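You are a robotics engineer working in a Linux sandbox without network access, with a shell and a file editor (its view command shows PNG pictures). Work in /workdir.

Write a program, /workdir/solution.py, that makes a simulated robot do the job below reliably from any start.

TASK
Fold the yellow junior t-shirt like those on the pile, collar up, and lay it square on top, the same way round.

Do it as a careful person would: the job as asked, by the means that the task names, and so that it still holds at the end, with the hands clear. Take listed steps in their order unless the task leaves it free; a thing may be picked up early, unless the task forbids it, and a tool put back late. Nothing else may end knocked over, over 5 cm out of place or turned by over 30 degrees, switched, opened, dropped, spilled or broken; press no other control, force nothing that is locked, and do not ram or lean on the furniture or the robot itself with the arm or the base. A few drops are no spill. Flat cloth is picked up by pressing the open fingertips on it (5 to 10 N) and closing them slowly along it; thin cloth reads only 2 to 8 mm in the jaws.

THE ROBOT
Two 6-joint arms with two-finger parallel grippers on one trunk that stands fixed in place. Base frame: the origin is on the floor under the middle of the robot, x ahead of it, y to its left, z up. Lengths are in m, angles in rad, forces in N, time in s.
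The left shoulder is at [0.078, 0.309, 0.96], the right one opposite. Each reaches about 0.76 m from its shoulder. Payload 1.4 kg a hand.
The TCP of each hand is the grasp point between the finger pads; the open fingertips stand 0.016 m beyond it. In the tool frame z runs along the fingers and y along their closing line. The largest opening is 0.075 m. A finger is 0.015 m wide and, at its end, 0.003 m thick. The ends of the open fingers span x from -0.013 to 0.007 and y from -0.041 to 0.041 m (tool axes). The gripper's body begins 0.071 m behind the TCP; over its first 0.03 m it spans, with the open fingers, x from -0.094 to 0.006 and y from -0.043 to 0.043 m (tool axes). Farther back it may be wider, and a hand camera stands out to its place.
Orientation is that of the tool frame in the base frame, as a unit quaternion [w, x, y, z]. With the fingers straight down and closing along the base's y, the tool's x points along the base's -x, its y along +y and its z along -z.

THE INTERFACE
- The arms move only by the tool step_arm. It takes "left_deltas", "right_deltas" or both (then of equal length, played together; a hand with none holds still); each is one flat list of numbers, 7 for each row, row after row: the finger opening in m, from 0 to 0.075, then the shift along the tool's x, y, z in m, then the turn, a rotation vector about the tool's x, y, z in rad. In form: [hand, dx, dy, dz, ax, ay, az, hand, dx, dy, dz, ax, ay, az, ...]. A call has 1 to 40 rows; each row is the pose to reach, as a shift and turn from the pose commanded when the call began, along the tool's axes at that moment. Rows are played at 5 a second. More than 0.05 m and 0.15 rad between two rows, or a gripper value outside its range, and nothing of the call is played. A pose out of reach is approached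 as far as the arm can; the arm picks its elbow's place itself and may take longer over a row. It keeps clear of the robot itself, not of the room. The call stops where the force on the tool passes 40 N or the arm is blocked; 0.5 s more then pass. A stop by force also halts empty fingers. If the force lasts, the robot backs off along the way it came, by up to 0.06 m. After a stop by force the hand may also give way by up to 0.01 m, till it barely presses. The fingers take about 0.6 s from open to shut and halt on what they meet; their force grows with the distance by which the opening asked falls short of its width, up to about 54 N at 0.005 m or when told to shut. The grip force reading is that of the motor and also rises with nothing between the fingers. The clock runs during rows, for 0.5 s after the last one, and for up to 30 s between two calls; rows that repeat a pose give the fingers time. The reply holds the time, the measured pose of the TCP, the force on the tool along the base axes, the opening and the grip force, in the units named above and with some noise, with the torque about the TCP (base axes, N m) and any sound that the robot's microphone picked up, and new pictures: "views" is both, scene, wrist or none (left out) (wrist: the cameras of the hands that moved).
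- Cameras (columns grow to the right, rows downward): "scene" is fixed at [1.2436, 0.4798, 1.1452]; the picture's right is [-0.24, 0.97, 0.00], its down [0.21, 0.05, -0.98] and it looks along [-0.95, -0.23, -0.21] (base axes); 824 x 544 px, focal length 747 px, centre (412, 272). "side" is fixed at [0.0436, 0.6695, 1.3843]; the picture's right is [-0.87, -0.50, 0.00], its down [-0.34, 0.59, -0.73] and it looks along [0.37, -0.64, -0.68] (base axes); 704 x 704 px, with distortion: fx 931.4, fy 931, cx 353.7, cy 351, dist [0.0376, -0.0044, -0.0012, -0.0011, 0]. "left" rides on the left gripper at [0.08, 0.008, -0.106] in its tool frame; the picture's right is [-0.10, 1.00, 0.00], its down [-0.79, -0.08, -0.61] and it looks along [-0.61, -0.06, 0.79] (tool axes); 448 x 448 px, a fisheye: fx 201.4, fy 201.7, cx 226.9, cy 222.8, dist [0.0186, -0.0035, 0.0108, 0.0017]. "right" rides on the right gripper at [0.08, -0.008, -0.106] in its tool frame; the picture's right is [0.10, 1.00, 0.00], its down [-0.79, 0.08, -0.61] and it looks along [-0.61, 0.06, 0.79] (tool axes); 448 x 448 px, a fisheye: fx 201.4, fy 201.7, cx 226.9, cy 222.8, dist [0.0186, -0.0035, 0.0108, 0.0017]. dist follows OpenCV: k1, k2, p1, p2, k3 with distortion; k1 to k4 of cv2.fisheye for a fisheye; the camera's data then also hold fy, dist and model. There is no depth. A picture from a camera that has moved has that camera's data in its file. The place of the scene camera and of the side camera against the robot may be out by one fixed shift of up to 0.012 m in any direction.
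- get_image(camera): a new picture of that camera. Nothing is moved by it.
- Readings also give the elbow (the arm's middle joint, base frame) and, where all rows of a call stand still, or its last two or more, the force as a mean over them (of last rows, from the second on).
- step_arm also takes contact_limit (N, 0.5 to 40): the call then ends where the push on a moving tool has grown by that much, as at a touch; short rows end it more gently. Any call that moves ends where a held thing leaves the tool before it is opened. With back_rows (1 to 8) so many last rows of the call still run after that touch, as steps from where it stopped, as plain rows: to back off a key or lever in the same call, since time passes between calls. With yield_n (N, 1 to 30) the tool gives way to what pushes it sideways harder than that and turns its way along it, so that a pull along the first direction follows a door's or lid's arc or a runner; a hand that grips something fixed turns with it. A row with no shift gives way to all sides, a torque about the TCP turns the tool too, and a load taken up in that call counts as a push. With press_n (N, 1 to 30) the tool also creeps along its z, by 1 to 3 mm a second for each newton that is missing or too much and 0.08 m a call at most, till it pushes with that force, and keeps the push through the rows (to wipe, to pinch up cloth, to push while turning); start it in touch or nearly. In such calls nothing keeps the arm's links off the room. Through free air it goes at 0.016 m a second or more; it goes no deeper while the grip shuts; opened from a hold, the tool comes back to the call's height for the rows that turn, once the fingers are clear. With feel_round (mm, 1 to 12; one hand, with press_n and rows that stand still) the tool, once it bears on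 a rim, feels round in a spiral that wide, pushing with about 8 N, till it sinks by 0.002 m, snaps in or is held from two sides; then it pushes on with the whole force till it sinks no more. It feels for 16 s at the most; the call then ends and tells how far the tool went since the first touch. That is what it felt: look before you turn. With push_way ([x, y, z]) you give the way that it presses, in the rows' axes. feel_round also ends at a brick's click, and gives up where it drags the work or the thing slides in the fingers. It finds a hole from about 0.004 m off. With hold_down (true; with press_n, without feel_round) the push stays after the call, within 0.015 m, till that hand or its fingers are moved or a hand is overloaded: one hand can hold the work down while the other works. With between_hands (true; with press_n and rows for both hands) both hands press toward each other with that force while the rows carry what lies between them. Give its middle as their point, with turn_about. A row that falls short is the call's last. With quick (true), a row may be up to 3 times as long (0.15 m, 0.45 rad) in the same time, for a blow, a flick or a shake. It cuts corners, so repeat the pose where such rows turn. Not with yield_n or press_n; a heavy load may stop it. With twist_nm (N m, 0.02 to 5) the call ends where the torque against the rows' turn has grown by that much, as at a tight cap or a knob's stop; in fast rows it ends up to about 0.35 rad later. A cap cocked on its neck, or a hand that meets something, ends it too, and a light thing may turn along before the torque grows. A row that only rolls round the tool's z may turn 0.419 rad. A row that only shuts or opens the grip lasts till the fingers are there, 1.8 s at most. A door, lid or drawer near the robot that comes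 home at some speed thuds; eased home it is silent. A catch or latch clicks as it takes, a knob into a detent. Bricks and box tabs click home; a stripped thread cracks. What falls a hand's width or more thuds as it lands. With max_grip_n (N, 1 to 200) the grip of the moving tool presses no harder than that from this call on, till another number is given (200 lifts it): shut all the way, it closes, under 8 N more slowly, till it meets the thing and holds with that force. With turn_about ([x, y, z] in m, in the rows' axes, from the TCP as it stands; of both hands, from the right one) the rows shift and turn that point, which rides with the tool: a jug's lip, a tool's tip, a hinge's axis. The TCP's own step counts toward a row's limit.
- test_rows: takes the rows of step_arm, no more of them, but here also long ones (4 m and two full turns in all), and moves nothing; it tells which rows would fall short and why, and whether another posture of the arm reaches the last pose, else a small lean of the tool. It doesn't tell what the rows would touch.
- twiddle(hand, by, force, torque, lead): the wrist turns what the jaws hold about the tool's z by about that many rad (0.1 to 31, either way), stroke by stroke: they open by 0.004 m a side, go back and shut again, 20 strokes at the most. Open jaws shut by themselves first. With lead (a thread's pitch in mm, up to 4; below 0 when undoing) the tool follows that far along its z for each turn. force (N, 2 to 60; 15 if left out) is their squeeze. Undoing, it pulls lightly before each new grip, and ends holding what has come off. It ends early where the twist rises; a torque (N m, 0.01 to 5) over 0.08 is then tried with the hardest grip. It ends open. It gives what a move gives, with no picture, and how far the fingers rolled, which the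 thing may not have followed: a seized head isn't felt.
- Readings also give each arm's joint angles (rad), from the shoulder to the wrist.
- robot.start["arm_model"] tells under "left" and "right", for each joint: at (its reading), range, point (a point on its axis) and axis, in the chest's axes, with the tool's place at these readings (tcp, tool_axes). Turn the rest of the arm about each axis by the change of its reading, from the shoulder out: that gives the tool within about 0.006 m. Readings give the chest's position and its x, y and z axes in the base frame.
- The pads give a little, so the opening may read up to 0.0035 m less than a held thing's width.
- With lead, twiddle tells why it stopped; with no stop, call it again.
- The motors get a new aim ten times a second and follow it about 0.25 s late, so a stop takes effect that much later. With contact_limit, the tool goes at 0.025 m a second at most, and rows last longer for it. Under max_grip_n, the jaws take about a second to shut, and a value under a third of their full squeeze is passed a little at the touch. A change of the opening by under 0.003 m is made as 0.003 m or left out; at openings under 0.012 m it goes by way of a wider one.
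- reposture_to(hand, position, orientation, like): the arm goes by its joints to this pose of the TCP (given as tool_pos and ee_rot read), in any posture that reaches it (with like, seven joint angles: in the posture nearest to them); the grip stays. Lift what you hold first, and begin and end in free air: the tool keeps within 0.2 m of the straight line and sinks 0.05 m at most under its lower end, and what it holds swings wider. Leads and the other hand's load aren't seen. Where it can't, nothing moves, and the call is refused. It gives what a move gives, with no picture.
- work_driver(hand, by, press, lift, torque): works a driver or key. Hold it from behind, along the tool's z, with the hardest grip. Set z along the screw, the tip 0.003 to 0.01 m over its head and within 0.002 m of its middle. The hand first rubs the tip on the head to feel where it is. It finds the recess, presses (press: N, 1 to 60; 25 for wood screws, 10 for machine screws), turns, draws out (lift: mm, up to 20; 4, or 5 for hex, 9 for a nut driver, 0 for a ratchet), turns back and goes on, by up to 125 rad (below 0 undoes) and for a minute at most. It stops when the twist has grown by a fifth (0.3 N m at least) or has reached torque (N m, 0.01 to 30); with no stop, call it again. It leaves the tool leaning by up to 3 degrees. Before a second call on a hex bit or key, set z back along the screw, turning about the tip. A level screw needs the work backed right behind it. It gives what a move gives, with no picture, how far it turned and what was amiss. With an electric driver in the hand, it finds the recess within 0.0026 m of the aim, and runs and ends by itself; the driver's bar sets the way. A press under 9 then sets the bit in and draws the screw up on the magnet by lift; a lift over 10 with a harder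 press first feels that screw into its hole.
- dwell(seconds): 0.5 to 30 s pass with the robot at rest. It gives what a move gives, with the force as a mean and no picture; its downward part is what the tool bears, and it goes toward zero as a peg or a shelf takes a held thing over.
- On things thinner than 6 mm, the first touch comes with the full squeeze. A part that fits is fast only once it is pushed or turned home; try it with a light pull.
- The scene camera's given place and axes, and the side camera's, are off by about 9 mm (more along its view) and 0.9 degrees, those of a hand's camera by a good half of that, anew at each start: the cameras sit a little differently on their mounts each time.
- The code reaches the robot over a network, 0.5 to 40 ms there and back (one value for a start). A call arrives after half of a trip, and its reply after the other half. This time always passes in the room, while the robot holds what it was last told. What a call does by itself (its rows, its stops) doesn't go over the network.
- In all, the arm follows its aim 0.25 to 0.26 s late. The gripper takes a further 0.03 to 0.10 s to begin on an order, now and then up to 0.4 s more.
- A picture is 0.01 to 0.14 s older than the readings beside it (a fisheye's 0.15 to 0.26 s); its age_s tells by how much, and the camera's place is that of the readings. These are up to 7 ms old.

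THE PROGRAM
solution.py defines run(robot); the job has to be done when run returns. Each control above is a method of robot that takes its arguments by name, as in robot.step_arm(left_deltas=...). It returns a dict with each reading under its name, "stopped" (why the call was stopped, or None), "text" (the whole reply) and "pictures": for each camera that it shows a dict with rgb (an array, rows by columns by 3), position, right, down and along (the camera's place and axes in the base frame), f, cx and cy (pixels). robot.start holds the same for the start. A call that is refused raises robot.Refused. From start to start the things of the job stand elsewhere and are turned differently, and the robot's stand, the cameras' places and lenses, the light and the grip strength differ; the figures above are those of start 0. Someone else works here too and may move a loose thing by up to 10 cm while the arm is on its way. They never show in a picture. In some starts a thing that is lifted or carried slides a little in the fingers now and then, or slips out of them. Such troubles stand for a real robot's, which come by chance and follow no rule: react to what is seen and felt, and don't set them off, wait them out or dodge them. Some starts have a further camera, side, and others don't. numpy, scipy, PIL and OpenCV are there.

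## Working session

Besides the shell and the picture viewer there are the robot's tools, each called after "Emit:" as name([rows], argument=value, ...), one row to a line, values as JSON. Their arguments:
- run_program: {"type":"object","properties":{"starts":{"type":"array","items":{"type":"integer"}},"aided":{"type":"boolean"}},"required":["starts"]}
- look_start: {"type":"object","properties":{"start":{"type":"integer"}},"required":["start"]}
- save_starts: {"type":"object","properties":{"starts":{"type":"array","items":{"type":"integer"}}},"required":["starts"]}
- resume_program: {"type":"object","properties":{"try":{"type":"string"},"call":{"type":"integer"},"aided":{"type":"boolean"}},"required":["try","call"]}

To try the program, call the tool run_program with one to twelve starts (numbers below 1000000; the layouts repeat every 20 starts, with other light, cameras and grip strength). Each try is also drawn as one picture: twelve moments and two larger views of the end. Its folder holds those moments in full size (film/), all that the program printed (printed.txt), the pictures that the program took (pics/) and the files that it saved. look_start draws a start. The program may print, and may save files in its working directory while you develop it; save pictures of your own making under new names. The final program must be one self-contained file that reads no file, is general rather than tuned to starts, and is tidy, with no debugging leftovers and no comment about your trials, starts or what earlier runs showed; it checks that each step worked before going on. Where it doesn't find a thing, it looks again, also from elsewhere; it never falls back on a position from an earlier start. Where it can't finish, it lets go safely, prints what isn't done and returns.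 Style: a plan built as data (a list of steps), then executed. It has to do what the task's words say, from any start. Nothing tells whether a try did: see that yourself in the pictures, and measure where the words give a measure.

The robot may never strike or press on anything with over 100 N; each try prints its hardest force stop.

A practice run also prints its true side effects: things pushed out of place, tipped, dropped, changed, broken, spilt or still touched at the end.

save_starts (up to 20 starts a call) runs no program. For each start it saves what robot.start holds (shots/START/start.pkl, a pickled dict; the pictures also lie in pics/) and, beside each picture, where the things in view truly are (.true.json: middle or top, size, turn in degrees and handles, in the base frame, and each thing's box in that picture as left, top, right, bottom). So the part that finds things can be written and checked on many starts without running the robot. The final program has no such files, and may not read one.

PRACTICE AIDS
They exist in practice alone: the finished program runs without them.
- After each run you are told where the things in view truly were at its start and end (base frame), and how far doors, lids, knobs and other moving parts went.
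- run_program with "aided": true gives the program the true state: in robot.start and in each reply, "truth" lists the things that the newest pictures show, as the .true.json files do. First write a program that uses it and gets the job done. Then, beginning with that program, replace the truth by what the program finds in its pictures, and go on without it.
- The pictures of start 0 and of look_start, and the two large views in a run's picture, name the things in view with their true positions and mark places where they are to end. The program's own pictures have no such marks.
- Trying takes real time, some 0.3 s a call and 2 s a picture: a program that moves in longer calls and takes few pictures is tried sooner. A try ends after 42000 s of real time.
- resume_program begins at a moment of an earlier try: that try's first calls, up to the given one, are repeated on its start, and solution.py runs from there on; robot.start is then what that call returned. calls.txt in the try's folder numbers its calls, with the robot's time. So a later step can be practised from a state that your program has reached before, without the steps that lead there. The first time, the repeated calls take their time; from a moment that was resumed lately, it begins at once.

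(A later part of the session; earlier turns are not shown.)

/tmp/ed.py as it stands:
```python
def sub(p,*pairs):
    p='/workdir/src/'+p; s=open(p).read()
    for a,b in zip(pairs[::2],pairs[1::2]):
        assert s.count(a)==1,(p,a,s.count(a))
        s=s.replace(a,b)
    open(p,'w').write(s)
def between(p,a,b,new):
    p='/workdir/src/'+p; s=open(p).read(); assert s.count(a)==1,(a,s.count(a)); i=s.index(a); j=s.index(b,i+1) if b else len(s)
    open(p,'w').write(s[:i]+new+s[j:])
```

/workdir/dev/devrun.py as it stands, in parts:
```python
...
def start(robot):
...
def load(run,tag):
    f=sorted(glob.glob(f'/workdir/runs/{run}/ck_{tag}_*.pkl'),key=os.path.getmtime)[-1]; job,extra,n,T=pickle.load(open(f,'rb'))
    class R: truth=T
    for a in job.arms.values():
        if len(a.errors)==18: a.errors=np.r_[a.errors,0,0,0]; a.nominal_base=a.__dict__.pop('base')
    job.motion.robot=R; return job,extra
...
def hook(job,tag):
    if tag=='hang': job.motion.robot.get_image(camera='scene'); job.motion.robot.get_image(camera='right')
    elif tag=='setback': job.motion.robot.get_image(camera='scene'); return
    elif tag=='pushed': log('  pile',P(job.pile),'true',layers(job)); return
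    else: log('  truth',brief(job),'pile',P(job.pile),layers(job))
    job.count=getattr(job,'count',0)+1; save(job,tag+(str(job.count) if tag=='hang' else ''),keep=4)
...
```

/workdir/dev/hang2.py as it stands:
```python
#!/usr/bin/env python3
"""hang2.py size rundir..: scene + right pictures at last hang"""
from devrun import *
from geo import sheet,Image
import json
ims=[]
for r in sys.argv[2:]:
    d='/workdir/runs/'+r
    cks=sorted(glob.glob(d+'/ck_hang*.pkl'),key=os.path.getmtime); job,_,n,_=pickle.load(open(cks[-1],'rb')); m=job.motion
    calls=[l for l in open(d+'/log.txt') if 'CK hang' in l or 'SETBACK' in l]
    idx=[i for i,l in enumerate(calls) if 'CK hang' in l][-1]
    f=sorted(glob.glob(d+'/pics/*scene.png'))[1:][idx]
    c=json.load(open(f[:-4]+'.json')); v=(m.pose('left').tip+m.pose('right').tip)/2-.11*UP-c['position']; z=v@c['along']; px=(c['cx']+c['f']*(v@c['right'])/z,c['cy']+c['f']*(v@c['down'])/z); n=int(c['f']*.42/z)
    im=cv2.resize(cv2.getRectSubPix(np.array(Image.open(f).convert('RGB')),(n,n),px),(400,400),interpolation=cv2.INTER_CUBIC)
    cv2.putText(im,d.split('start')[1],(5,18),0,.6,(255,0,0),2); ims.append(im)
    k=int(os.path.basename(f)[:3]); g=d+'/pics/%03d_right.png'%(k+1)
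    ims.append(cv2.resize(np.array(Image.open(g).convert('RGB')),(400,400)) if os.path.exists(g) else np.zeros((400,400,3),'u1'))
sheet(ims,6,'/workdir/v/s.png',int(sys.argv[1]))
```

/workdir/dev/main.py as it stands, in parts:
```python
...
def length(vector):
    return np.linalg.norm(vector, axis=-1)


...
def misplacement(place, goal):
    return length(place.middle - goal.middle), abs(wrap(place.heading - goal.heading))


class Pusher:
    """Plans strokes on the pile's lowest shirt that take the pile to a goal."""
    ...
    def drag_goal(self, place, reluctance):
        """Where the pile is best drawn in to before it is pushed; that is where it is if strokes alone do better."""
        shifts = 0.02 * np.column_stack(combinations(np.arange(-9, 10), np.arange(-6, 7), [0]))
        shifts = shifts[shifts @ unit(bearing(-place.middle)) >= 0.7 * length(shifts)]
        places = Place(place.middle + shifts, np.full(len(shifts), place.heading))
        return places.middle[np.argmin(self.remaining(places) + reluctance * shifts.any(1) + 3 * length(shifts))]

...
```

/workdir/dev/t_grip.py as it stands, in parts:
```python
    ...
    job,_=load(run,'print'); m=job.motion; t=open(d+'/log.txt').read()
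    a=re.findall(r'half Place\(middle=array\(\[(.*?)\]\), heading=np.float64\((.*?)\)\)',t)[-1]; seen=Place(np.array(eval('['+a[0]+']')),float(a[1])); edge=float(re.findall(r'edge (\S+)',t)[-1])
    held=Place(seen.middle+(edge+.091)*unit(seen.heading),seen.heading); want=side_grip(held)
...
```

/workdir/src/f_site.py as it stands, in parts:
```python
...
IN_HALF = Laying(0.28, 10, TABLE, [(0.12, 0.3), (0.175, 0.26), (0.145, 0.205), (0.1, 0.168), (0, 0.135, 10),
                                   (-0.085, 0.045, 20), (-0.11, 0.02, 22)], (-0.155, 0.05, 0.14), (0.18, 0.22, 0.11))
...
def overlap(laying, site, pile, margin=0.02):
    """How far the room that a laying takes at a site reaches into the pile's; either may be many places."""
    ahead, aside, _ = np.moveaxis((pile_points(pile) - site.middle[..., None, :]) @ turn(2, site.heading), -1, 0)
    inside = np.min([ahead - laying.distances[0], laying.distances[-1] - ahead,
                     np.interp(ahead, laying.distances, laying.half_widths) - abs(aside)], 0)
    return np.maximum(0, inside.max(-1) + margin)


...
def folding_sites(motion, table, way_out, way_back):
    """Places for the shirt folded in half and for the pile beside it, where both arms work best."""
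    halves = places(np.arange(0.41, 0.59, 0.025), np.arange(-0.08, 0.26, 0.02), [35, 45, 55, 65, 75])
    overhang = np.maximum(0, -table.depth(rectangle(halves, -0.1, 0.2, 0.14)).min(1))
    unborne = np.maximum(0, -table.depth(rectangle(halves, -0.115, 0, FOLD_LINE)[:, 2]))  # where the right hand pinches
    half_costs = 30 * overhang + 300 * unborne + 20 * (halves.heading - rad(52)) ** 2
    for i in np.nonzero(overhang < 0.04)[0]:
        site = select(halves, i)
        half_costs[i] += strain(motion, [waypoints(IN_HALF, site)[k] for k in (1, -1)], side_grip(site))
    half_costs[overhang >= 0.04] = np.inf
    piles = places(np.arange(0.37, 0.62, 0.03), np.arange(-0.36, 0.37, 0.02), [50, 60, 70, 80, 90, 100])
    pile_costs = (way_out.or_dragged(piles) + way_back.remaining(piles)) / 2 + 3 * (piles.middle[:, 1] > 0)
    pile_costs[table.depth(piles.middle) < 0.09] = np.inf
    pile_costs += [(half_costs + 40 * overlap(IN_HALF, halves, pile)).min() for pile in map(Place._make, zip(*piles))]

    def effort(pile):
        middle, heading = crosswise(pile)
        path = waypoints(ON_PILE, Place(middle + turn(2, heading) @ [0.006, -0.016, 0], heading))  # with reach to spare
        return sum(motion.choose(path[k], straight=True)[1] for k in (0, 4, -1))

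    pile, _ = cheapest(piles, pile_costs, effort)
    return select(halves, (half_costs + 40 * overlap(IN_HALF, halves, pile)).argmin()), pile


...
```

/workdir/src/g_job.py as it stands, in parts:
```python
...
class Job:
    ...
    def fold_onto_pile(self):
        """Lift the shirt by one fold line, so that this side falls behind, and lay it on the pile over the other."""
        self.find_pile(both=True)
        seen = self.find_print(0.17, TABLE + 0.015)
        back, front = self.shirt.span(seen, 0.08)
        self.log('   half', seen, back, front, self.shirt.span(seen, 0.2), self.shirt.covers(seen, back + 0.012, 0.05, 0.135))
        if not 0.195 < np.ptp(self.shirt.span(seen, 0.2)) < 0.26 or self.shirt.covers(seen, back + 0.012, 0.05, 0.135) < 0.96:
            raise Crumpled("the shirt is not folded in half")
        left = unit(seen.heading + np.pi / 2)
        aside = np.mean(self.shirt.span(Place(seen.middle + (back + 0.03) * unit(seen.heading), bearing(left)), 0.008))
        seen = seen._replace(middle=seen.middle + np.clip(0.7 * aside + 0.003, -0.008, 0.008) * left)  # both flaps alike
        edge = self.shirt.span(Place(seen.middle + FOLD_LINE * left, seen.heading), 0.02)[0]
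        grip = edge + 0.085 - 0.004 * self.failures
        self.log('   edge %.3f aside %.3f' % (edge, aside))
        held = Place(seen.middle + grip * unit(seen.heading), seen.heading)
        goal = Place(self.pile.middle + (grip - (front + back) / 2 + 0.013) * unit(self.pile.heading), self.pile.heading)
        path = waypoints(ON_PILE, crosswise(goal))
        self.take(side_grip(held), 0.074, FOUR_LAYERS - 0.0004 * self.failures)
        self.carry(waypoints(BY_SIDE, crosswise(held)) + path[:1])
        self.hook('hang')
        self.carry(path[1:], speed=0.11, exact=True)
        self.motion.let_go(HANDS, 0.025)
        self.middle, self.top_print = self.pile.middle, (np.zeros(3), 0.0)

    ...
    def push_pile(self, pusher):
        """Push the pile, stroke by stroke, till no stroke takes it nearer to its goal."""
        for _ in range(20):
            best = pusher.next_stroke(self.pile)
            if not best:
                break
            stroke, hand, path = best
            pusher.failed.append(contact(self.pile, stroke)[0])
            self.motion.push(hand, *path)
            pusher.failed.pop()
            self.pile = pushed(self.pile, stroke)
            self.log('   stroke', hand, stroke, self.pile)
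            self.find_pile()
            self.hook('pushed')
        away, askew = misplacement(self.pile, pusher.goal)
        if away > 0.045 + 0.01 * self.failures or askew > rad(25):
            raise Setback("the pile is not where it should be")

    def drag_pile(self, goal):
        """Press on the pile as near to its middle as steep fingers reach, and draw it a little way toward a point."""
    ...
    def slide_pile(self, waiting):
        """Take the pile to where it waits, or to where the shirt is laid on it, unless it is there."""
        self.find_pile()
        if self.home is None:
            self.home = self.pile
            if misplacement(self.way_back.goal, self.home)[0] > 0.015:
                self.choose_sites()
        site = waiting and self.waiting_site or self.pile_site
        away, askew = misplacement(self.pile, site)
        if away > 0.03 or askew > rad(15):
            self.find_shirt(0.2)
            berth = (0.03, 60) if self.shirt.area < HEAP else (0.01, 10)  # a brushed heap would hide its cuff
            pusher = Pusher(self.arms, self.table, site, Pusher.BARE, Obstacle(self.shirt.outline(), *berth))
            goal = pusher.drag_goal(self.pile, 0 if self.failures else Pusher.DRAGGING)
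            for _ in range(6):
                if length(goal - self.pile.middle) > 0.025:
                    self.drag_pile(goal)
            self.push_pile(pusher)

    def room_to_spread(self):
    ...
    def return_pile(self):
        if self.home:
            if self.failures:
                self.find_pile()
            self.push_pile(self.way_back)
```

```bash
cd /workdir/dev; cat > /tmp/e1.py <<'EOF'
from ed import *
sub('f_site.py','np.arange(0.41, 0.59, 0.025)','np.arange(0.385, 0.59, 0.025)','300 * unborne + 20 * (halves','300 * unborne + 7 * (halves',
'(half_costs + 40 * overlap(IN_HALF, halves, pile)).min()','(half_costs + 80 * overlap(IN_HALF, halves, pile)).min()',
'(half_costs + 40 * overlap(IN_HALF, halves, pile)).argmin()','(half_costs + 80 * overlap(IN_HALF, halves, pile)).argmin()')
EOF
PYTHONPATH=. python3 /tmp/e1.py && python3 build.py && time python3 t_w.py 0 4 6 18 3 7 10 14 1 13 | cut -c1-220
```

```text
0 pile (0.54 0.17 55) W (0.36 0.66 29) S1 (0.34 0.32 0) 0.8 S2 (0.31 0.32 -14) 1.5 A (0.56 0.02 35) ov 0.012 B (0.40 0.32 100) 24s
    drag [0. 0.] r0:73/34 r1:62/7 l1:95/13 l1:73/13 l1:95/13 l1:84/14 l1:95/14 l1:62/7 left 0.019 1 7s (0.54 0.17 55) (0.60 0.21 17) (0.60 0.26 -11) (0.61 0.36 -4) (0.60 0.43 19) (0.56 0.52 32) (0.50 0.59 49) (0.42 0.64 
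    drag [0. 0.] l3:95/13 l3:95/7 l3:95/7 l1:39/14 l2:95/7 left 0.017 0 7s (0.37 0.67 30) (0.41 0.58 11) (0.42 0.49 0) (0.45 0.41 43) (0.42 0.43 67) (0.40 0.34 99)
    back l2:62/13 l0:39/13 l3:95/13 l3:95/13 left 0.013 0
4 pile (0.69 -0.09 50) W None S1 (0.34 0.20 -14) 0.2 S2 (0.28 0.32 -14) 0.9 A (0.44 0.14 65) ov 0.000 B (0.61 -0.18 100) 13s
    drag [-0.1  -0.02] l3:39/27 l2:51/7 left 0.006 0 8s
    back r0:95/14 r3:73/35 r0:18/34 left 0.005 0
6 pile (0.69 0.01 31) W None S1 (0.34 0.32 0) 0.9 S2 (0.28 0.32 -14) 2.4 A (0.39 0.16 75) ov 0.000 B (0.58 -0.14 100) 16s
    drag [-0.14 -0.08] l3:62/34 l2:51/14 left 0.014 6 8s
    back r0:73/14 r3:39/34 r0:84/27 r0:39/28 left 0.006 1
18 pile (0.64 -0.13 71) W None S1 (0.34 0.24 0) 0.4 S2 (0.28 0.24 0) 1.6 A (0.41 0.14 65) ov 0.000 B (0.58 -0.18 100) 17s
    drag [0. 0.] l2:84/14 r0:39/14 left 0.040 4 8s
    back r0:62/13 l3:18/34 left 0.012 1
3 pile (0.51 -0.53 -12) W None S1 (0.37 0.04 0) 0.2 S2 (0.28 0.12 0) 0.5 A (0.49 0.06 55) ov 0.000 B (0.43 -0.26 70) 12s
    drag [0. 0.] r1:95/14 r1:95/13 r1:95/14 r1:28/14 left 0.016 7 8s
    back r3:73/14 r3:95/13 r3:95/14 r3:39/14 left 0.006 1
7 pile (0.56 -0.33 -13) W None S1 (0.37 0.04 0) 0.2 S2 (0.28 0.12 0) 0.4 A (0.49 0.04 55) ov 0.000 B (0.43 -0.28 70) 13s
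    drag [0. 0.] r3:84/14 r3:39/7 r1:95/14 r1:95/13 left 0.008 5 9s
    back l3:95/35 r0:73/28 left 0.013 3
10 pile (0.43 -0.31 -2) W None S1 (0.34 0.16 -14) 0.1 S2 (0.28 0.12 0) 0.4 A (0.49 0.04 55) ov 0.000 B (0.43 -0.28 70) 16s
    drag [0. 0.] r3:51/7 r1:39/7 r0:39/8 left 0.007 1 10s
    back r2:51/13 r3:51/14 r1:73/14 left 0.003 1
14 pile (0.29 -0.42 13) W None S1 (0.34 0.16 -14) 0.1 S2 (0.28 0.12 0) 0.4 A (0.49 0.06 55) ov 0.000 B (0.40 -0.28 80) 17s
    drag [0. 0.] r3:62/8 r3:84/13 r3:39/13 r1:95/7 r1:95/7 r1:73/7 r1:62/7 r3:62/7 r1:39/7 r0:39/8 left 0.002 1 11s
    back r2:84/13 r2:95/13 left 0.014 1
1 pile (0.47 -0.47 7) W None S1 (0.34 0.16 -14) 0.1 S2 (0.28 0.12 0) 0.5 A (0.46 0.06 55) ov 0.000 B (0.43 -0.28 80) 18s
    drag [0. 0.] r1:62/8 r1:73/13 r0:62/8 left 0.004 2 11s
    back r2:62/13 r3:95/14 r3:39/13 left 0.003 1
13 pile (0.50 -0.15 -14) W None S1 (0.37 0.20 0) 0.4 S2 (0.28 0.28 -14) 1.0 A (0.49 0.06 55) ov 0.000 B (0.43 -0.26 70) 13s
    drag [0. 0.] l3:84/14 r1:62/14 l2:95/8 left 0.011 1 8s
    back r0:95/14 l3:51/35 r1:73/13 left 0.006 1
real	4m14.172s
user	4m12.356s
sys	0m1.982s
```

```bash
cd /workdir; for r in 107_start240 107_start280 108_start260; do grep -E "sites|>>|true" runs/$r/log.txt | sed 's/np.float64//g; s/Place(middle=array//g' | awk '/>> open_out/{exit} {print}' | cut -c1-200 | (head -2; tail -3); done; cat > /tmp/e1.py <<'EOF'
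from ed import *
sub('g_job.py','''            self.hook('pushed')
        away, askew = misplacement(self.pile, pusher.goal)
        if away > 0.045 + 0.01 * self.failures or askew > rad(25):
            raise''','''            self.hook('pushed')

    def check_pile(self, goal, tolerance):
        away, askew = misplacement(self.pile, goal)
        if away > tolerance or askew > rad(25):
            raise''','''            goal = pusher.drag_goal(self.pile, 0 if self.failures else Pusher.DRAGGING)
            for _ in range(6):
                if length(goal - self.pile.middle) > 0.025:
                    self.drag_pile(goal)
            self.push_pile(pusher)
''','''            for reluctance in (Pusher.DRAGGING, 0.2):
                goal = pusher.drag_goal(self.pile, reluctance)
                for _ in range(6):
                    if length(goal - self.pile.middle) > 0.025:
                        self.drag_pile(goal)
                self.push_pile(pusher)
            self.check_pile(site, 0.045 + 0.015 * self.failures)
''','''            self.push_pile(self.way_back)
''','''            self.push_pile(self.way_back)
            self.check_pile(self.home, 0.04)
''','if not 0.195 < np.ptp','if not 0.21 < np.ptp')
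EOF
cd dev; PYTHONPATH=. python3 /tmp/e1.py && python3 build.py; grep -h "^   half" ../runs/{095,096,107,108}_start*/log.txt | sed 's/np.float64//g' | python3 -c "
import sys,re
print(sorted(round(float(m[2])-float(m[1]),3) for l in sys.stdin for m in [re.search(r'\(\((-?[\d.]+)\), \((-?[\d.]+)\)\)',l)] if m))"
```

```text
>> survey
   sites ([0.545, 0.01 , 0.   ]), heading=(0.7853981633974483)) ([0.4 , 0.32, 0.  ]), heading=(1.5707963267948966)) ([0.38, 0.66, 0.  ]), heading=(0.2617993877991494))
>> survey
   sites ([0.545, 0.01 , 0.   ]), heading=(0.7853981633974483)) ([0.4 , 0.32, 0.  ]), heading=(1.5707963267948966)) ([0.38, 0.66, 0.  ]), heading=(0.2617993877991494))
>> survey
   sites ([ 0.545, -0.02 ,  0.   ]), heading=(0.7853981633974483)) ([0.4, 0.3, 0. ]), heading=(1.7453292519943295)) ([0.42, 0.58, 0.  ]), heading=(0.2617993877991494))
[0.198, 0.202, 0.224, 0.226, 0.227, 0.227, 0.228, 0.229, 0.23, 0.23, 0.231, 0.231, 0.231, 0.231, 0.231, 0.232, 0.232, 0.233, 0.233, 0.233, 0.234, 0.234, 0.234, 0.234, 0.234, 0.235, 0.235, 0.236, 0.236, 0.237, 0.237, 0.237, 0.237, 0.238, 0.238, 0.239, 0.24, 0.24, 0.24, 0.24, 0.242, 0.244, 0.244, 0.245, 0.248]
```

```bash
cd /workdir; cat dev/driver.py; cp dev/driver.py solution.py
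```

```text
import sys; sys.path.insert(0,'/workdir/dev')
from devrun import *
def run(robot):
    job,_=start(robot); go(job)
```

Emit:
run_program(starts=[264,266,278,260,300,284,262,268,267,269,270,273], aided=true)

```text
start 264: the program ran to its end; ended at 459 s after 206 calls; force stops 0; side effects: none; picture: runs/109_start264/film.png
truly, at the start (base frame, m): yellow junior t-shirt middle [0.45, 0.074, 0.77], its own corners (two of the hem, then the upper outer ends) [[0.423, 0.049, 0.742], [0.469, 0.059, 0.742], [0.532, 0.033, 0.741], [0.387, 0.146, 0.741]], the middle of its top edge [0.49, 0.125, 0.741], 20% lying open
truly, at the end (base frame, m): yellow junior t-shirt middle [0.68, -0.102, 0.814], its own corners (two of the hem, then the upper outer ends) [[0.706, -0.028, 0.806], [0.739, -0.071, 0.807], [0.695, -0.059, 0.803], [0.726, -0.115, 0.815]], the middle of its top edge [0.757, -0.004, 0.8], 30% lying open; folded yellow t-shirt middle [0.682, -0.1, 0.792], turned -44.0 degrees; folded yellow t-shirt middle [0.683, -0.097, 0.771], turned -42.0 degrees; folded yellow t-shirt middle [0.69, -0.099, 0.75], turned -44.0 degrees
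The shirt lies folded on the pile.

start 266: the program ran to its end; ended at 876 s after 428 calls; force stops 0; side effects: none; picture: runs/109_start266/film.png
truly, at the start (base frame, m): yellow junior t-shirt middle [0.441, 0.092, 0.77], its own corners (two of the hem, then the upper outer ends) [[0.41, 0.074, 0.742], [0.457, 0.073, 0.742], [0.513, 0.035, 0.741], [0.395, 0.176, 0.741]], the middle of its top edge [0.491, 0.134, 0.741], 21% lying open
truly, at the end (base frame, m): yellow junior t-shirt middle [0.428, 0.309, 0.745], its own corners (two of the hem, then the upper outer ends) [[0.692, 0.298, 0.742], [0.513, 0.079, 0.743], [0.221, 0.191, 0.741], [0.516, 0.494, 0.751]], the middle of its top edge [0.284, 0.444, 0.742], 87% lying open; folded yellow t-shirt middle [0.683, 0.011, 0.792], turned -58.0 degrees; folded yellow t-shirt middle [0.7, 0.007, 0.771], turned -56.0 degrees; folded yellow t-shirt middle [0.705, 0.005, 0.75], turned -57.0 degrees
Could not fold the shirt in half: a move ended early (out of reach)
Could not lay the shirt down: a move ended early (out of reach)
Could not open the shirt out: the hands cannot reach the shirt
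Could not fold the shirt in half: a move ended early (out of reach)
Could not lay the shirt down: a move ended early (out of reach)
Could not open the shirt out: the hands cannot reach the shirt
Could not spread the shirt flat: a hand got too little cloth
Could not fold the shirt in half: the print does not show
Could not fold the shirt in half: the print does not show
Not done: fold the shirt in half; have the pile where both hands reach it; fold its sides under and lay it on the pile; pat the folded shirt even

start 278: the program ran to its end; ended at 399 s after 162 calls; force stops 0; side effects: none; picture: runs/109_start278/film.png
truly, at the start (base frame, m): yellow junior t-shirt middle [0.371, 0.094, 0.77], its own corners (two of the hem, then the upper outer ends) [[0.343, 0.07, 0.742], [0.39, 0.079, 0.742], [0.452, 0.052, 0.741], [0.31, 0.168, 0.741]], the middle of its top edge [0.412, 0.145, 0.741], 21% lying open; folded yellow t-shirt middle [0.639, -0.129, 0.792], turned -19.0 degrees; folded yellow t-shirt middle [0.642, -0.133, 0.771], turned -18.0 degrees; folded yellow t-shirt middle [0.649, -0.129, 0.75], turned -21.0 degrees
truly, at the end (base frame, m): yellow junior t-shirt middle [0.633, -0.133, 0.813], its own corners (two of the hem, then the upper outer ends) [[0.614, -0.048, 0.812], [0.681, -0.085, 0.809], [0.644, -0.105, 0.803], [0.577, -0.048, 0.813]], the middle of its top edge [0.686, -0.018, 0.794], 33% lying open; folded yellow t-shirt middle [0.629, -0.134, 0.792], turned -21.0 degrees; folded yellow t-shirt middle [0.632, -0.139, 0.771], turned -20.0 degrees; folded yellow t-shirt middle [0.637, -0.137, 0.75], turned -21.0 degrees
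The shirt lies folded on the pile.

start 260: the program ran to its end; ended at 771 s after 378 calls; force stops 0; side effects: none; picture: runs/109_start260/film.png
truly, at the start (base frame, m): yellow junior t-shirt middle [0.365, 0.343, 0.77], its own corners (two of the hem, then the upper outer ends) [[0.351, 0.309, 0.742], [0.389, 0.337, 0.742], [0.456, 0.342, 0.741], [0.277, 0.381, 0.741]], the middle of its top edge [0.379, 0.406, 0.741], 21% lying open; folded yellow t-shirt middle [0.538, 0.168, 0.792], turned -35.0 degrees; folded yellow t-shirt middle [0.534, 0.172, 0.771], turned -33.0 degrees; folded yellow t-shirt middle [0.542, 0.174, 0.75], turned -36.0 degrees
truly, at the end (base frame, m): yellow junior t-shirt middle [0.55, 0.148, 0.812], its own corners (two of the hem, then the upper outer ends) [[0.566, 0.28, 0.805], [0.583, 0.175, 0.804], [0.537, 0.127, 0.811], [0.533, 0.27, 0.816]], the middle of its top edge [0.648, 0.221, 0.801], 32% lying open; folded yellow t-shirt middle [0.542, 0.159, 0.792], turned -39.0 degrees; folded yellow t-shirt middle [0.54, 0.166, 0.771], turned -38.0 degrees; folded yellow t-shirt middle [0.536, 0.166, 0.75], turned -33.0 degrees
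The shirt lies folded on the pile.

start 300: the program ran to its end; ended at 1584 s after 916 calls; force stops 0; side effects: none; picture: runs/109_start300/film.png
truly, at the start (base frame, m): yellow junior t-shirt middle [0.365, 0.343, 0.77], its own corners (two of the hem, then the upper outer ends) [[0.351, 0.309, 0.742], [0.389, 0.337, 0.742], [0.456, 0.342, 0.741], [0.277, 0.381, 0.741]], the middle of its top edge [0.379, 0.406, 0.741], 21% lying open; folded yellow t-shirt middle [0.538, 0.168, 0.792], turned -35.0 degrees; folded yellow t-shirt middle [0.534, 0.172, 0.771], turned -33.0 degrees; folded yellow t-shirt middle [0.542, 0.174, 0.75], turned -36.0 degrees
truly, at the end (base frame, m): yellow junior t-shirt middle [0.551, 0.156, 0.812], its own corners (two of the hem, then the upper outer ends) [[0.581, 0.284, 0.803], [0.592, 0.165, 0.804], [0.536, 0.126, 0.808], [0.629, 0.194, 0.803]], the middle of its top edge [0.622, 0.243, 0.8], 31% lying open; folded yellow t-shirt middle [0.542, 0.152, 0.792], turned -39.0 degrees; folded yellow t-shirt middle [0.542, 0.156, 0.771], turned -40.0 degrees; folded yellow t-shirt middle [0.535, 0.156, 0.75], turned -34.0 degrees
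Could not fold its sides under and lay it on the pile: the shirt is not folded in half
The shirt lies folded on the pile.

start 284: the program ran to its end; ended at 484 s after 226 calls; force stops 0; side effects: none; picture: runs/109_start284/film.png
truly, at the start (base frame, m): yellow junior t-shirt middle [0.45, 0.074, 0.77], its own corners (two of the hem, then the upper outer ends) [[0.423, 0.049, 0.742], [0.469, 0.059, 0.742], [0.532, 0.033, 0.741], [0.387, 0.146, 0.741]], the middle of its top edge [0.49, 0.125, 0.741], 20% lying open
truly, at the end (base frame, m): yellow junior t-shirt middle [0.687, -0.071, 0.813], its own corners (two of the hem, then the upper outer ends) [[0.701, 0.05, 0.804], [0.736, -0.027, 0.807], [0.731, -0.006, 0.803], [0.712, -0.1, 0.814]], the middle of its top edge [0.742, 0.035, 0.802], 31% lying open; folded yellow t-shirt middle [0.685, -0.071, 0.792], turned -40.0 degrees; folded yellow t-shirt middle [0.685, -0.067, 0.771], turned -39.0 degrees; folded yellow t-shirt middle [0.69, -0.067, 0.75], turned -39.0 degrees
Could not fold the shirt in half: a hand got too little cloth
The shirt lies folded on the pile.

start 262: the program ran to its end; ended at 453 s after 205 calls; force stops 0; side effects: none; picture: runs/109_start262/film.png
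truly, at the start (base frame, m): yellow junior t-shirt middle [0.389, 0.029, 0.77], its own corners (two of the hem, then the upper outer ends) [[0.353, 0.024, 0.742], [0.397, 0.006, 0.742], [0.436, -0.049, 0.741], [0.376, 0.124, 0.741]], the middle of its top edge [0.451, 0.051, 0.741], 20% lying open; folded yellow t-shirt middle [0.436, -0.319, 0.792], turned -114.0 degrees; folded yellow t-shirt middle [0.433, -0.317, 0.771], turned -113.0 degrees; folded yellow t-shirt middle [0.436, -0.323, 0.75], turned -115.0 degrees
truly, at the end (base frame, m): yellow junior t-shirt middle [0.422, -0.309, 0.814], its own corners (two of the hem, then the upper outer ends) [[0.515, -0.312, 0.805], [0.464, -0.36, 0.812], [0.445, -0.312, 0.803], [0.443, -0.359, 0.818]], the middle of its top edge [0.533, -0.359, 0.804], 31% lying open; folded yellow t-shirt middle [0.429, -0.308, 0.792], turned -116.0 degrees; folded yellow t-shirt middle [0.427, -0.304, 0.771], turned -115.0 degrees; folded yellow t-shirt middle [0.428, -0.308, 0.75], turned -115.0 degrees
The shirt lies folded on the pile.

start 268: the program ran to its end; ended at 450 s after 207 calls; force stops 0; side effects: none; picture: runs/109_start268/film.png
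truly, at the start (base frame, m): yellow junior t-shirt middle [0.572, -0.162, 0.77], its own corners (two of the hem, then the upper outer ends) [[0.536, -0.16, 0.742], [0.575, -0.186, 0.742], [0.602, -0.248, 0.741], [0.578, -0.066, 0.741]], the middle of its top edge [0.637, -0.153, 0.741], 21% lying open; folded yellow t-shirt middle [0.553, -0.465, 0.792], turned -115.0 degrees; folded yellow t-shirt middle [0.55, -0.461, 0.771], turned -114.0 degrees; folded yellow t-shirt middle [0.553, -0.468, 0.75], turned -117.0 degrees
truly, at the end (base frame, m): yellow junior t-shirt middle [0.558, -0.481, 0.814], its own corners (two of the hem, then the upper outer ends) [[0.638, -0.477, 0.81], [0.624, -0.542, 0.804], [0.573, -0.472, 0.803], [0.58, -0.529, 0.818]], the middle of its top edge [0.66, -0.531, 0.804], 30% lying open; folded yellow t-shirt middle [0.566, -0.482, 0.792], turned -118.0 degrees; folded yellow t-shirt middle [0.563, -0.478, 0.771], turned -118.0 degrees; folded yellow t-shirt middle [0.565, -0.482, 0.75], turned -118.0 degrees
The shirt lies folded on the pile.

start 267: the program ran to its end; ended at 432 s after 185 calls; force stops 0; side effects: none; picture: runs/109_start267/film.png
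truly, at the start (base frame, m): yellow junior t-shirt middle [0.558, 0.028, 0.77], its own corners (two of the hem, then the upper outer ends) [[0.527, 0.009, 0.742], [0.574, 0.01, 0.742], [0.632, -0.026, 0.741], [0.509, 0.11, 0.741]], the middle of its top edge [0.606, 0.072, 0.741], 20% lying open; folded yellow t-shirt middle [0.557, -0.33, 0.792], turned -103.0 degrees; folded yellow t-shirt middle [0.555, -0.336, 0.771], turned -102.0 degrees
truly, at the end (base frame, m): yellow junior t-shirt middle [0.573, -0.328, 0.814], its own corners (two of the hem, then the upper outer ends) [[0.674, -0.308, 0.804], [0.649, -0.356, 0.804], [0.59, -0.323, 0.803], [0.592, -0.372, 0.814]], the middle of its top edge [0.686, -0.342, 0.805], 28% lying open; folded yellow t-shirt middle [0.578, -0.326, 0.792], turned -100.0 degrees; folded yellow t-shirt middle [0.577, -0.333, 0.771], turned -99.0 degrees; folded yellow t-shirt middle [0.58, -0.338, 0.75], turned -99.0 degrees
The shirt lies folded on the pile.

start 269: the program ran to its end; ended at 406 s after 168 calls; force stops 0; side effects: none; picture: runs/109_start269/film.png
truly, at the start (base frame, m): yellow junior t-shirt middle [0.399, -0.022, 0.77], its own corners (two of the hem, then the upper outer ends) [[0.367, -0.041, 0.742], [0.415, -0.041, 0.742], [0.471, -0.079, 0.741], [0.352, 0.061, 0.741]], the middle of its top edge [0.449, 0.019, 0.741], 21% lying open; folded yellow t-shirt middle [0.393, -0.268, 0.792], turned -77.0 degrees; folded yellow t-shirt middle [0.393, -0.265, 0.771], turned -76.0 degrees; folded yellow t-shirt middle [0.4, -0.268, 0.75], turned -78.0 degrees
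truly, at the end (base frame, m): yellow junior t-shirt middle [0.374, -0.271, 0.814], its own corners (two of the hem, then the upper outer ends) [[0.439, -0.213, 0.807], [0.448, -0.273, 0.812], [0.405, -0.253, 0.803], [0.414, -0.3, 0.819]], the middle of its top edge [0.486, -0.23, 0.804], 31% lying open; folded yellow t-shirt middle [0.385, -0.264, 0.792], turned -74.0 degrees; folded yellow t-shirt middle [0.385, -0.262, 0.771], turned -73.0 degrees; folded yellow t-shirt middle [0.39, -0.264, 0.75], turned -75.0 degrees
The shirt lies folded on the pile.

start 270: the program ran to its end; ended at 427 s after 179 calls; force stops 0; side effects: none; picture: runs/109_start270/film.png
truly, at the start (base frame, m): yellow junior t-shirt middle [0.37, -0.038, 0.77], its own corners (two of the hem, then the upper outer ends) [[0.334, -0.039, 0.742], [0.374, -0.062, 0.742], [0.405, -0.123, 0.741], [0.371, 0.057, 0.741]], the middle of its top edge [0.434, -0.027, 0.741], 20% lying open; folded yellow t-shirt middle [0.43, -0.311, 0.792], turned -92.0 degrees; folded yellow t-shirt middle [0.429, -0.311, 0.771], turned -91.0 degrees; folded yellow t-shirt middle [0.434, -0.319, 0.75], turned -93.0 degrees
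truly, at the end (base frame, m): yellow junior t-shirt middle [0.438, -0.321, 0.813], its own corners (two of the hem, then the upper outer ends) [[0.502, -0.266, 0.814], [0.516, -0.355, 0.806], [0.49, -0.313, 0.803], [0.461, -0.357, 0.813]], the middle of its top edge [0.554, -0.312, 0.804], 30% lying open; folded yellow t-shirt middle [0.442, -0.319, 0.792], turned -94.0 degrees; folded yellow t-shirt middle [0.441, -0.321, 0.771], turned -93.0 degrees; folded yellow t-shirt middle [0.444, -0.325, 0.75], turned -93.0 degrees
The shirt lies folded on the pile.

start 273: the program ran to its end; ended at 508 s after 233 calls; force stops 0; side effects: none; picture: runs/109_start273/film.png
truly, at the start (base frame, m): yellow junior t-shirt middle [0.534, 0.145, 0.77], its own corners (two of the hem, then the upper outer ends) [[0.498, 0.152, 0.742], [0.533, 0.12, 0.742], [0.55, 0.055, 0.741], [0.555, 0.238, 0.741]], the middle of its top edge [0.599, 0.142, 0.741], 20% lying open; folded yellow t-shirt middle [0.504, -0.154, 0.792], turned -104.0 degrees; folded yellow t-shirt middle [0.502, -0.159, 0.771], turned -103.0 degrees; folded yellow t-shirt middle [0.507, -0.164, 0.75], turned -105.0 degrees
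truly, at the end (base frame, m): yellow junior t-shirt middle [0.506, -0.145, 0.813], its own corners (two of the hem, then the upper outer ends) [[0.592, -0.135, 0.811], [0.579, -0.204, 0.812], [0.551, -0.13, 0.803], [0.511, -0.179, 0.817]], the middle of its top edge [0.627, -0.158, 0.799], 30% lying open; folded yellow t-shirt middle [0.505, -0.144, 0.792], turned -101.0 degrees; folded yellow t-shirt middle [0.504, -0.152, 0.771], turned -100.0 degrees; folded yellow t-shirt middle [0.506, -0.156, 0.75], turned -100.0 degrees
The shirt lies folded on the pile.
```

```bash
cd /workdir; grep -E ">>|sites|flat|took|CK|!|width" runs/109_start266/log.txt | sed 's/np.float64//g; s/Place(middle=array//g' | cut -c1-240 | head -70; cd dev; rm -f ../v/s.png; python3 lays.py 260 109_start260 109_start262 109_start264 109_start267 109_start268 109_start269 109_start270 109_start273 109_start278 109_start284 109_start300
```

```text
>> survey
   sites ([0.385, 0.16 , 0.   ]), heading=(1.3089969389957472)) ([ 0.58, -0.14,  0.  ]), heading=(1.7453292519943295)) None
>> room_to_spread
>> open_out
== CK heap call 11 t=64.4
   took [0.0036, 0.0039]
   width 0.189 tension 0.001
   width 0.239 tension 0.005
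   width 0.289 tension 0.000
   width 0.339 tension 0.001
   width 0.389 tension 0.009
   width 0.439 tension 0.018
   width 0.489 tension 0.038
== CK hang2 call 24 t=88.2
>> spread
== CK hem call 30 t=107.2
   took [0.0029, 0.0024]
   width 0.271 tension 0.004
   width 0.301 tension 0.010
   width 0.331 tension 0.028
== CK hang4 call 39 t=123.6
>> room_to_fold
>> fold_in_half
== CK print call 149 t=307.7
   flat ([0.56 , 0.246, 0.   ]), heading=(-0.21720876812738138)) [-0.155  0.163] 1.0 0.13630399999999998
   took [0.0032, 0.0019]
   width 0.274 tension 0.006
   width 0.294 tension 0.009
     ! left hand out of reach, approached as far as the arm can: row 3 (row 3: joint 4 at its end (1 is at the shoulder); short by 0.003 m and 0.087 rad)
     ! left hand out of reach, approached as far as the arm can: row 3 (row 3: joint 4 at its end (1 is at the shoulder); short by 0.004 m and 0.07 rad)
     ! left hand out of reach, approached as far as the arm can: row 3 (row 3: joint 4 at its end (1 is at the shoulder); short by 0.004 m and 0.017 rad)
     ! left hand out of reach, approached as far as the arm can: row 5 (row 5: joint 4 at its end (1 is at the shoulder); short by 0.004 m and 0.052 rad)
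>> SETBACK Crumpled(Setback('a move ended early (out of reach)'))
     ! left hand out of reach, approached as far as the arm can: row 2 (row 2: joint 4 at its end (1 is at the shoulder); short by 0.005 m and 0.052 rad)
     ! left hand out of reach, approached as far as the arm can: row 2 (row 2: joint 4 at its end (1 is at the shoulder); short by 0.004 m and 0.035 rad)
     ! left hand out of reach, approached as far as the arm can: row 2 (row 2: joint 4 at its end (1 is at the shoulder); short by 0.005 m and 0.035 rad)
     ! left hand out of reach, approached as far as the arm can: row 2 (row 2: joint 4 at its end (1 is at the shoulder); short by 0.005 m and 0.017 rad)
>> room_to_spread
>> open_out
== CK heap call 183 t=357.3
   took [0.0037, 0.0149]
== CK drawn call 191 t=376.0
>> SETBACK Setback('the hands cannot reach the shirt')
>> open_out
== CK heap call 195 t=388.3
   took [0.004, 0.0022]
   width 0.416 tension 0.003
   width 0.466 tension 0.008
   width 0.516 tension 0.025
== CK hang9 call 204 t=407.0
>> spread
== CK hem call 210 t=426.2
   took [0.0025, 0.003]
   width 0.287 tension 0.000
   width 0.317 tension 0.014
== CK hang11 call 218 t=441.5
>> room_to_fold
>> fold_in_half
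== CK print call 242 t=507.8
   flat ([0.553, 0.247, 0.   ]), heading=(-0.1945057173272074)) [-0.159  0.161] 1.0 0.12858
   took [0.0033, 0.0019]
   width 0.276 tension 0.005
     ! left hand out of reach, approached as far as the arm can: row 7 (row 7: joint 4 at its end (1 is at the shoulder); short by 0.003 m and 0.052 rad)
   width 0.296 tension 0.009
     ! left hand out of reach, approached as far as the arm can: row 4 (row 4: joint 4 at its end (1 is at the shoulder); short by 0.003 m and 0.07 rad)
     ! left hand out of reach, approached as far as the arm can: row 3 (row 3: joint 4 at its end (1 is at the shoulder); short by 0.005 m and 0.017 rad)
     ! left hand out of reach, approached as far as the arm can: row 3 (row 3: joint 4 at its end (1 is at the shoulder); short by 0.005 m and 0.035 rad)
     ! left hand out of reach, approached as far as the arm can: row 3 (row 3: joint 4 at its end (1 is at the shoulder); short by 0.006 m and 0.07 rad)
>> SETBACK Crumpled(Setback('a move ended early (out of reach)'))
     ! left hand out of reach, approached as far as the arm can: row 2 (row 2: joint 4 at its end (1 is at the shoulder); short by 0.013 m and 0.07 rad)
109_start260 mid [-2, -12, 10] neck [117, -41, 0] corners [[114, 94, 17], [-79, 90, 13], [-127, -98, 18], [118, -94, 7]] top 0.831
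109_start262 mid [-6, -4, 12] neck [116, 0, 2] corners [[110, 96, 5], [-103, 92, 19], [-112, -90, 15], [102, -101, 8]] top 0.837
109_start264 mid [-4, 1, 12] neck [121, 12, -1] corners [[113, 97, 7], [-108, 87, 22], [-106, -89, 16], [111, -92, 15]] top 0.835
109_start267 mid [-4, -4, 12] neck [108, 2, 3] corners [[101, 89, 16], [-103, 87, 14], [-93, -86, 23], [101, -91, 22]] top 0.834
109_start268 mid [-7, -4, 11] neck [106, 1, 2] corners [[90, 102, 7], [-111, 80, 22], [-106, -94, 11], [100, -92, 13]] top 0.83
109_start269 mid [-11, -4, 12] neck [107, 5, 2] corners [[95, 99, 5], [-114, 89, 22], [-111, -88, 15], [104, -102, 13]] top 0.832
109_start270 mid [-3, -2, 11] neck [112, 15, 2] corners [[104, 98, 19], [-109, 87, 10], [-104, -92, 10], [101, -107, 3]] top 0.832
109_start273 mid [1, -1, 11] neck [122, 9, -2] corners [[108, 90, 10], [-107, 83, 22], [-92, -89, 12], [112, -98, 17]] top 0.83
109_start278 mid [3, -4, 11] neck [129, -11, -8] corners [[98, 112, 5], [-105, 88, 11], [-99, -86, 12], [110, -105, -3]] top 0.836
109_start284 mid [1, -1, 11] neck [118, 24, 1] corners [[106, 99, 14], [-102, 94, 17], [-103, -86, 15], [117, -100, 17]] top 0.831
109_start300 mid [9, -3, 10] neck [121, -5, -1] corners [[128, 95, 0], [-77, 91, 15], [-84, -126, 22], [88, -99, 15]] top 0.834
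```

View /workdir/v/s.png

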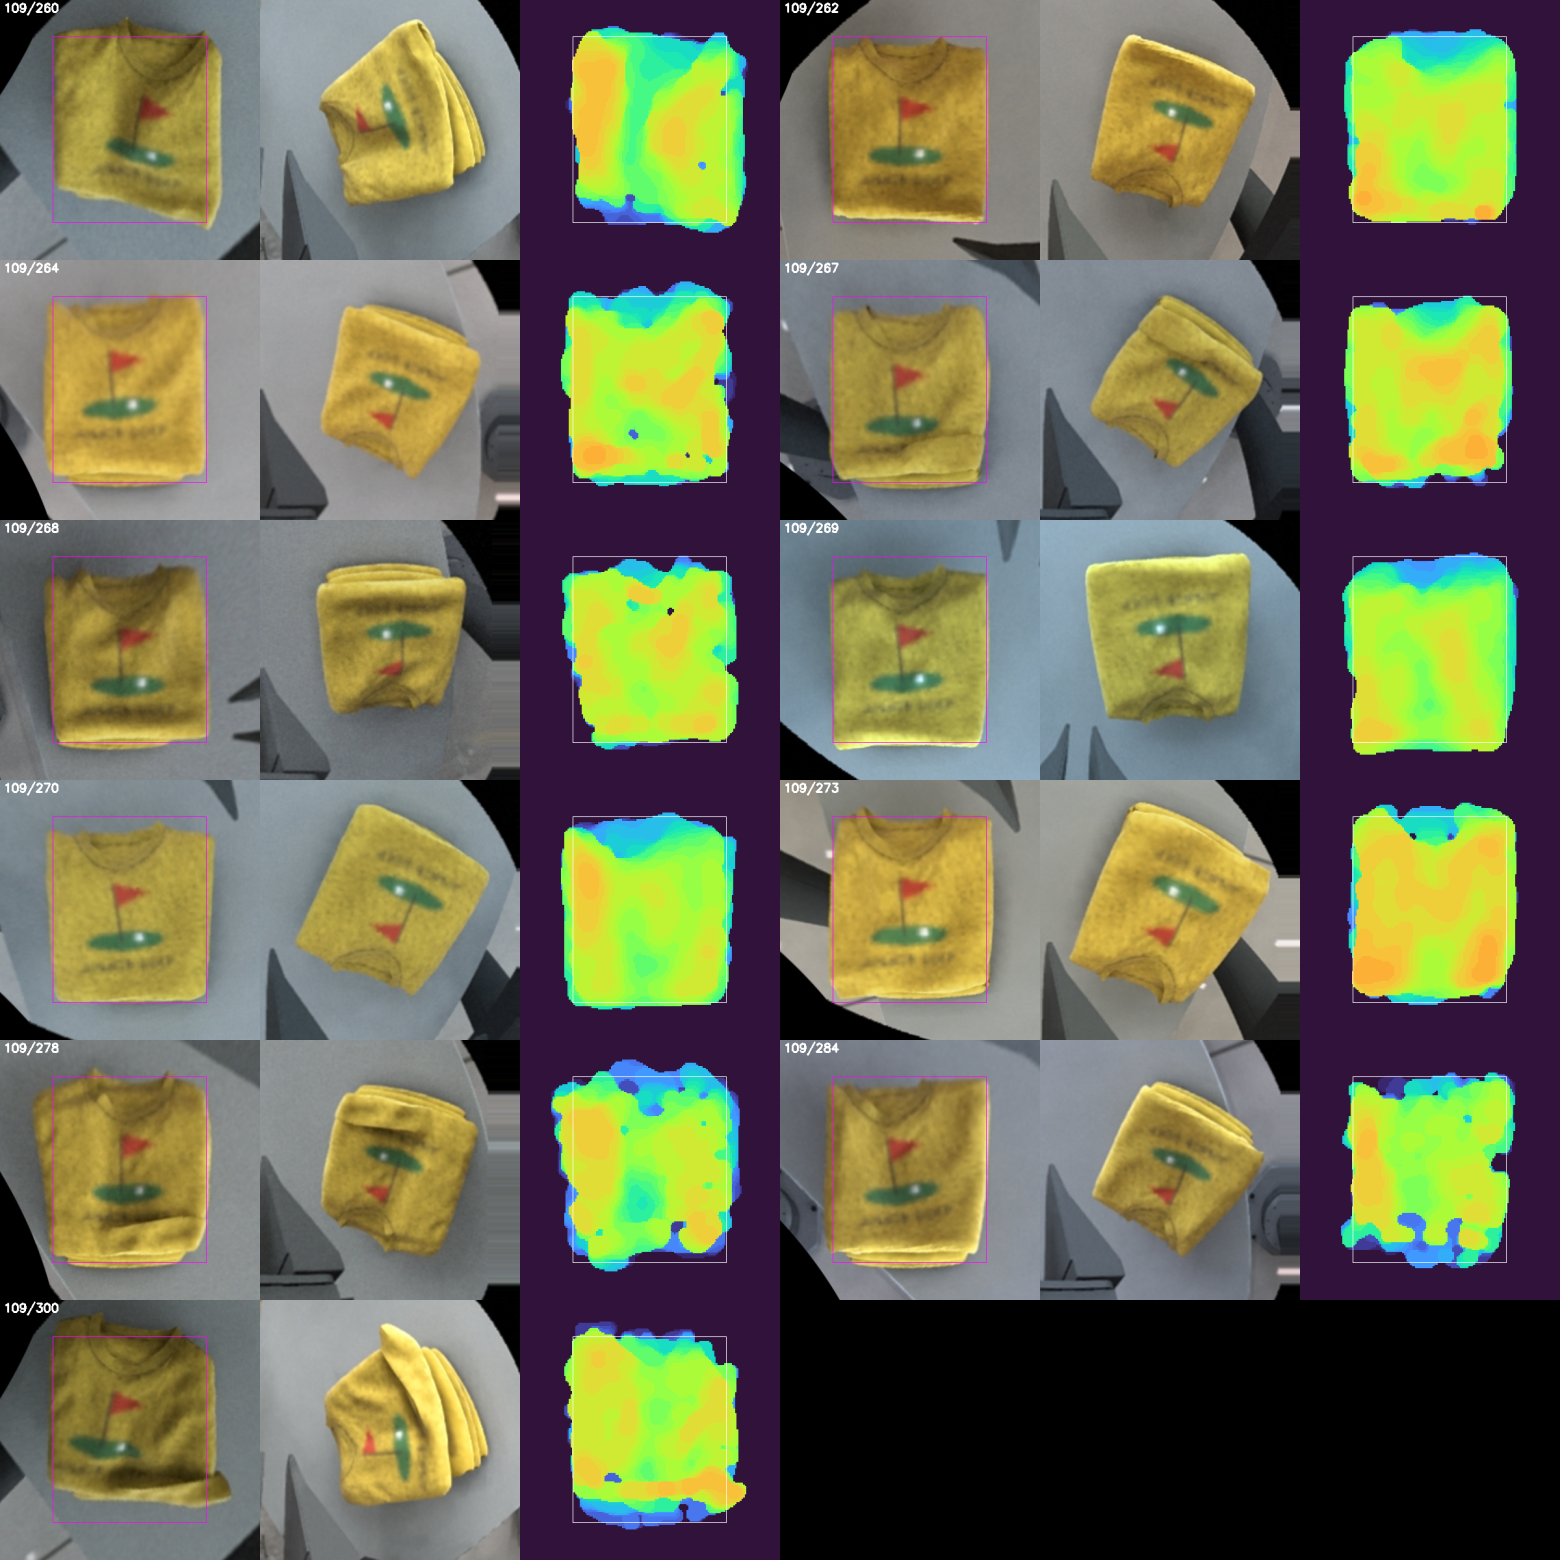

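```bash
cd /workdir/dev; for s in 262 264 266 300; do stat -c '%n %y' ../runs/109_start$s/solution.py ../runs/109_start$s/log.txt | cut -c1-70; done; grep -h sites ../runs/109_start{264,278,284,260,300,267}/log.txt | sed 's/np.float64//g; s/Place(middle=array//g'; rm -f ../v/s.png ../v/a.png; python3 laid.py h 330 109_start267 109_start278 109_start260 109_start300 109_start262 109_start269 109_start270 109_start273; cp ../v/s.png ../v/a.png; python3 hang2.py 250 109_start267 109_start278 109_start260 109_start300 109_start262 109_start269 109_start270 109_start273 109_start268; python3 t_hang.py 109; python3 - <<'EOF'
import pickle,glob
f=glob.glob('/workdir/shots/*/start.pkl')[0]; s=pickle.load(open(f,'rb'))
for h in ('left','right'):
    m=s['arm_model'][h]; print([j['range'] for j in (m['joints'] if 'joints' in m else [v for v in m.values() if isinstance(v,dict) and 'range' in v])])
EOF
```

```text
../runs/109_start262/solution.py 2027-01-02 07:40:15.775188201 +0000
../runs/109_start262/log.txt 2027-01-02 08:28:46.724210195 +0000
../runs/109_start264/solution.py 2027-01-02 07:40:38.691732945 +0000
../runs/109_start264/log.txt 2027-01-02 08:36:28.162283321 +0000
../runs/109_start266/solution.py 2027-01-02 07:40:14.495773037 +0000
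../runs/109_start266/log.txt 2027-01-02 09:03:19.030682786 +0000
../runs/109_start300/solution.py 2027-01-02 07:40:14.801311949 +0000
../runs/109_start300/log.txt 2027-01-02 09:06:08.611072598 +0000
   sites ([0.385, 0.16 , 0.   ]), heading=(1.3089969389957472)) ([ 0.58, -0.14,  0.  ]), heading=(1.7453292519943295)) None
   sites ([0.41, 0.14, 0.  ]), heading=(1.1344640137963142)) ([ 0.58, -0.18,  0.  ]), heading=(1.7453292519943295)) None
   sites ([0.385, 0.16 , 0.   ]), heading=(1.3089969389957472)) ([ 0.58, -0.14,  0.  ]), heading=(1.7453292519943295)) None
   sites ([0.56, 0.02, 0.  ]), heading=(0.6108652381980153)) ([0.4 , 0.32, 0.  ]), heading=(1.7453292519943295)) ([0.38, 0.64, 0.  ]), heading=(0.2617993877991494))
   sites ([0.56, 0.02, 0.  ]), heading=(0.6108652381980153)) ([0.4 , 0.32, 0.  ]), heading=(1.7453292519943295)) ([0.64, 0.66, 0.  ]), heading=(2.6179938779914944))
   sites ([0.485, 0.04 , 0.   ]), heading=(0.9599310885968813)) ([ 0.43, -0.28,  0.  ]), heading=(1.2217304763960306)) None
109 260 pinch w 139 [-10, 20, 9] [4, 5, 12] [-24, 7, 12] [26, 0, 0] | hang w 157 dz -0 [-28, 45, 8] [30, 63, -6] 0.005, 0.0059 A 42
109 262 pinch w 148 [-6, 2, 5] [-2, -2, 8] [-36, 1, 0] [18, -2, 0] | hang w 156 dz -3 [-34, 51, 1] [24, 41, -2] 0.0052, 0.007 A 57
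109 264 pinch w 140 [-9, 2, 15] [3, -1, 13] [-36, 0, 0] [18, -2, 0] | hang w 150 dz -1 [-36, 55, 4] [23, 48, -1] 0.006, 0.0068 A 76
109 267 pinch w 142 [-5, 3, 12] [5, 2, 13] [-28, 0, 0] [26, 0, 0] | hang w 149 dz -1 [-33, 47, -1] [23, 40, -1] 0.0061, 0.0072 A 57
109 268 pinch w 138 [-5, 2, 10] [9, 2, 16] [-28, 0, 0] [26, 0, 0] | hang w 148 dz -0 [-33, 48, 0] [23, 40, 0] 0.0062, 0.0066 A 57
109 269 pinch w 142 [-7, 1, 12] [3, 1, 11] [-28, 0, 2] [26, 0, 0] | hang w 148 dz -3 [-33, 51, 0] [24, 40, -1] 0.0065, 0.0061 A 56
109 270 pinch w 145 [-6, 2, 9] [2, 0, 10] [-28, 0, 0] [30, 1, 0] | hang w 155 dz -14 [-29, 50, -2] [26, 40, -3] 0.0068, 0.0055 A 56
109 273 pinch w 140 [-7, 4, 11] [5, -4, 12] [-28, 0, 0] [26, 0, 0] | hang w 153 dz 2 [-34, 52, 3] [23, 40, 0] 0.0064, 0.0057 A 57
109 278 pinch w 142 [-7, 9, 9] [4, -1, 13] [-28, 0, 0] [26, 0, 0] | hang w 155 dz 1 [-34, 64, 6] [23, 48, 0] 0.0062, 0.0059 A 67
109 284 pinch w 142 [-6, -1, 11] [4, 0, 12] [-28, 0, 0] [22, -1, 0] | hang w 154 dz -1 [-34, 50, 1] [23, 43, -1] 0.0065, 0.0056 A 75
109 300 pinch w 145 [-9, -4, 9] [-1, -17, 12] [-19, 1, 0] [30, 1, 0] | hang w 155 dz 1 [-22, 45, 10] [35, 62, -11] 0.0066, 0.0059 A 48
[]
[]
```

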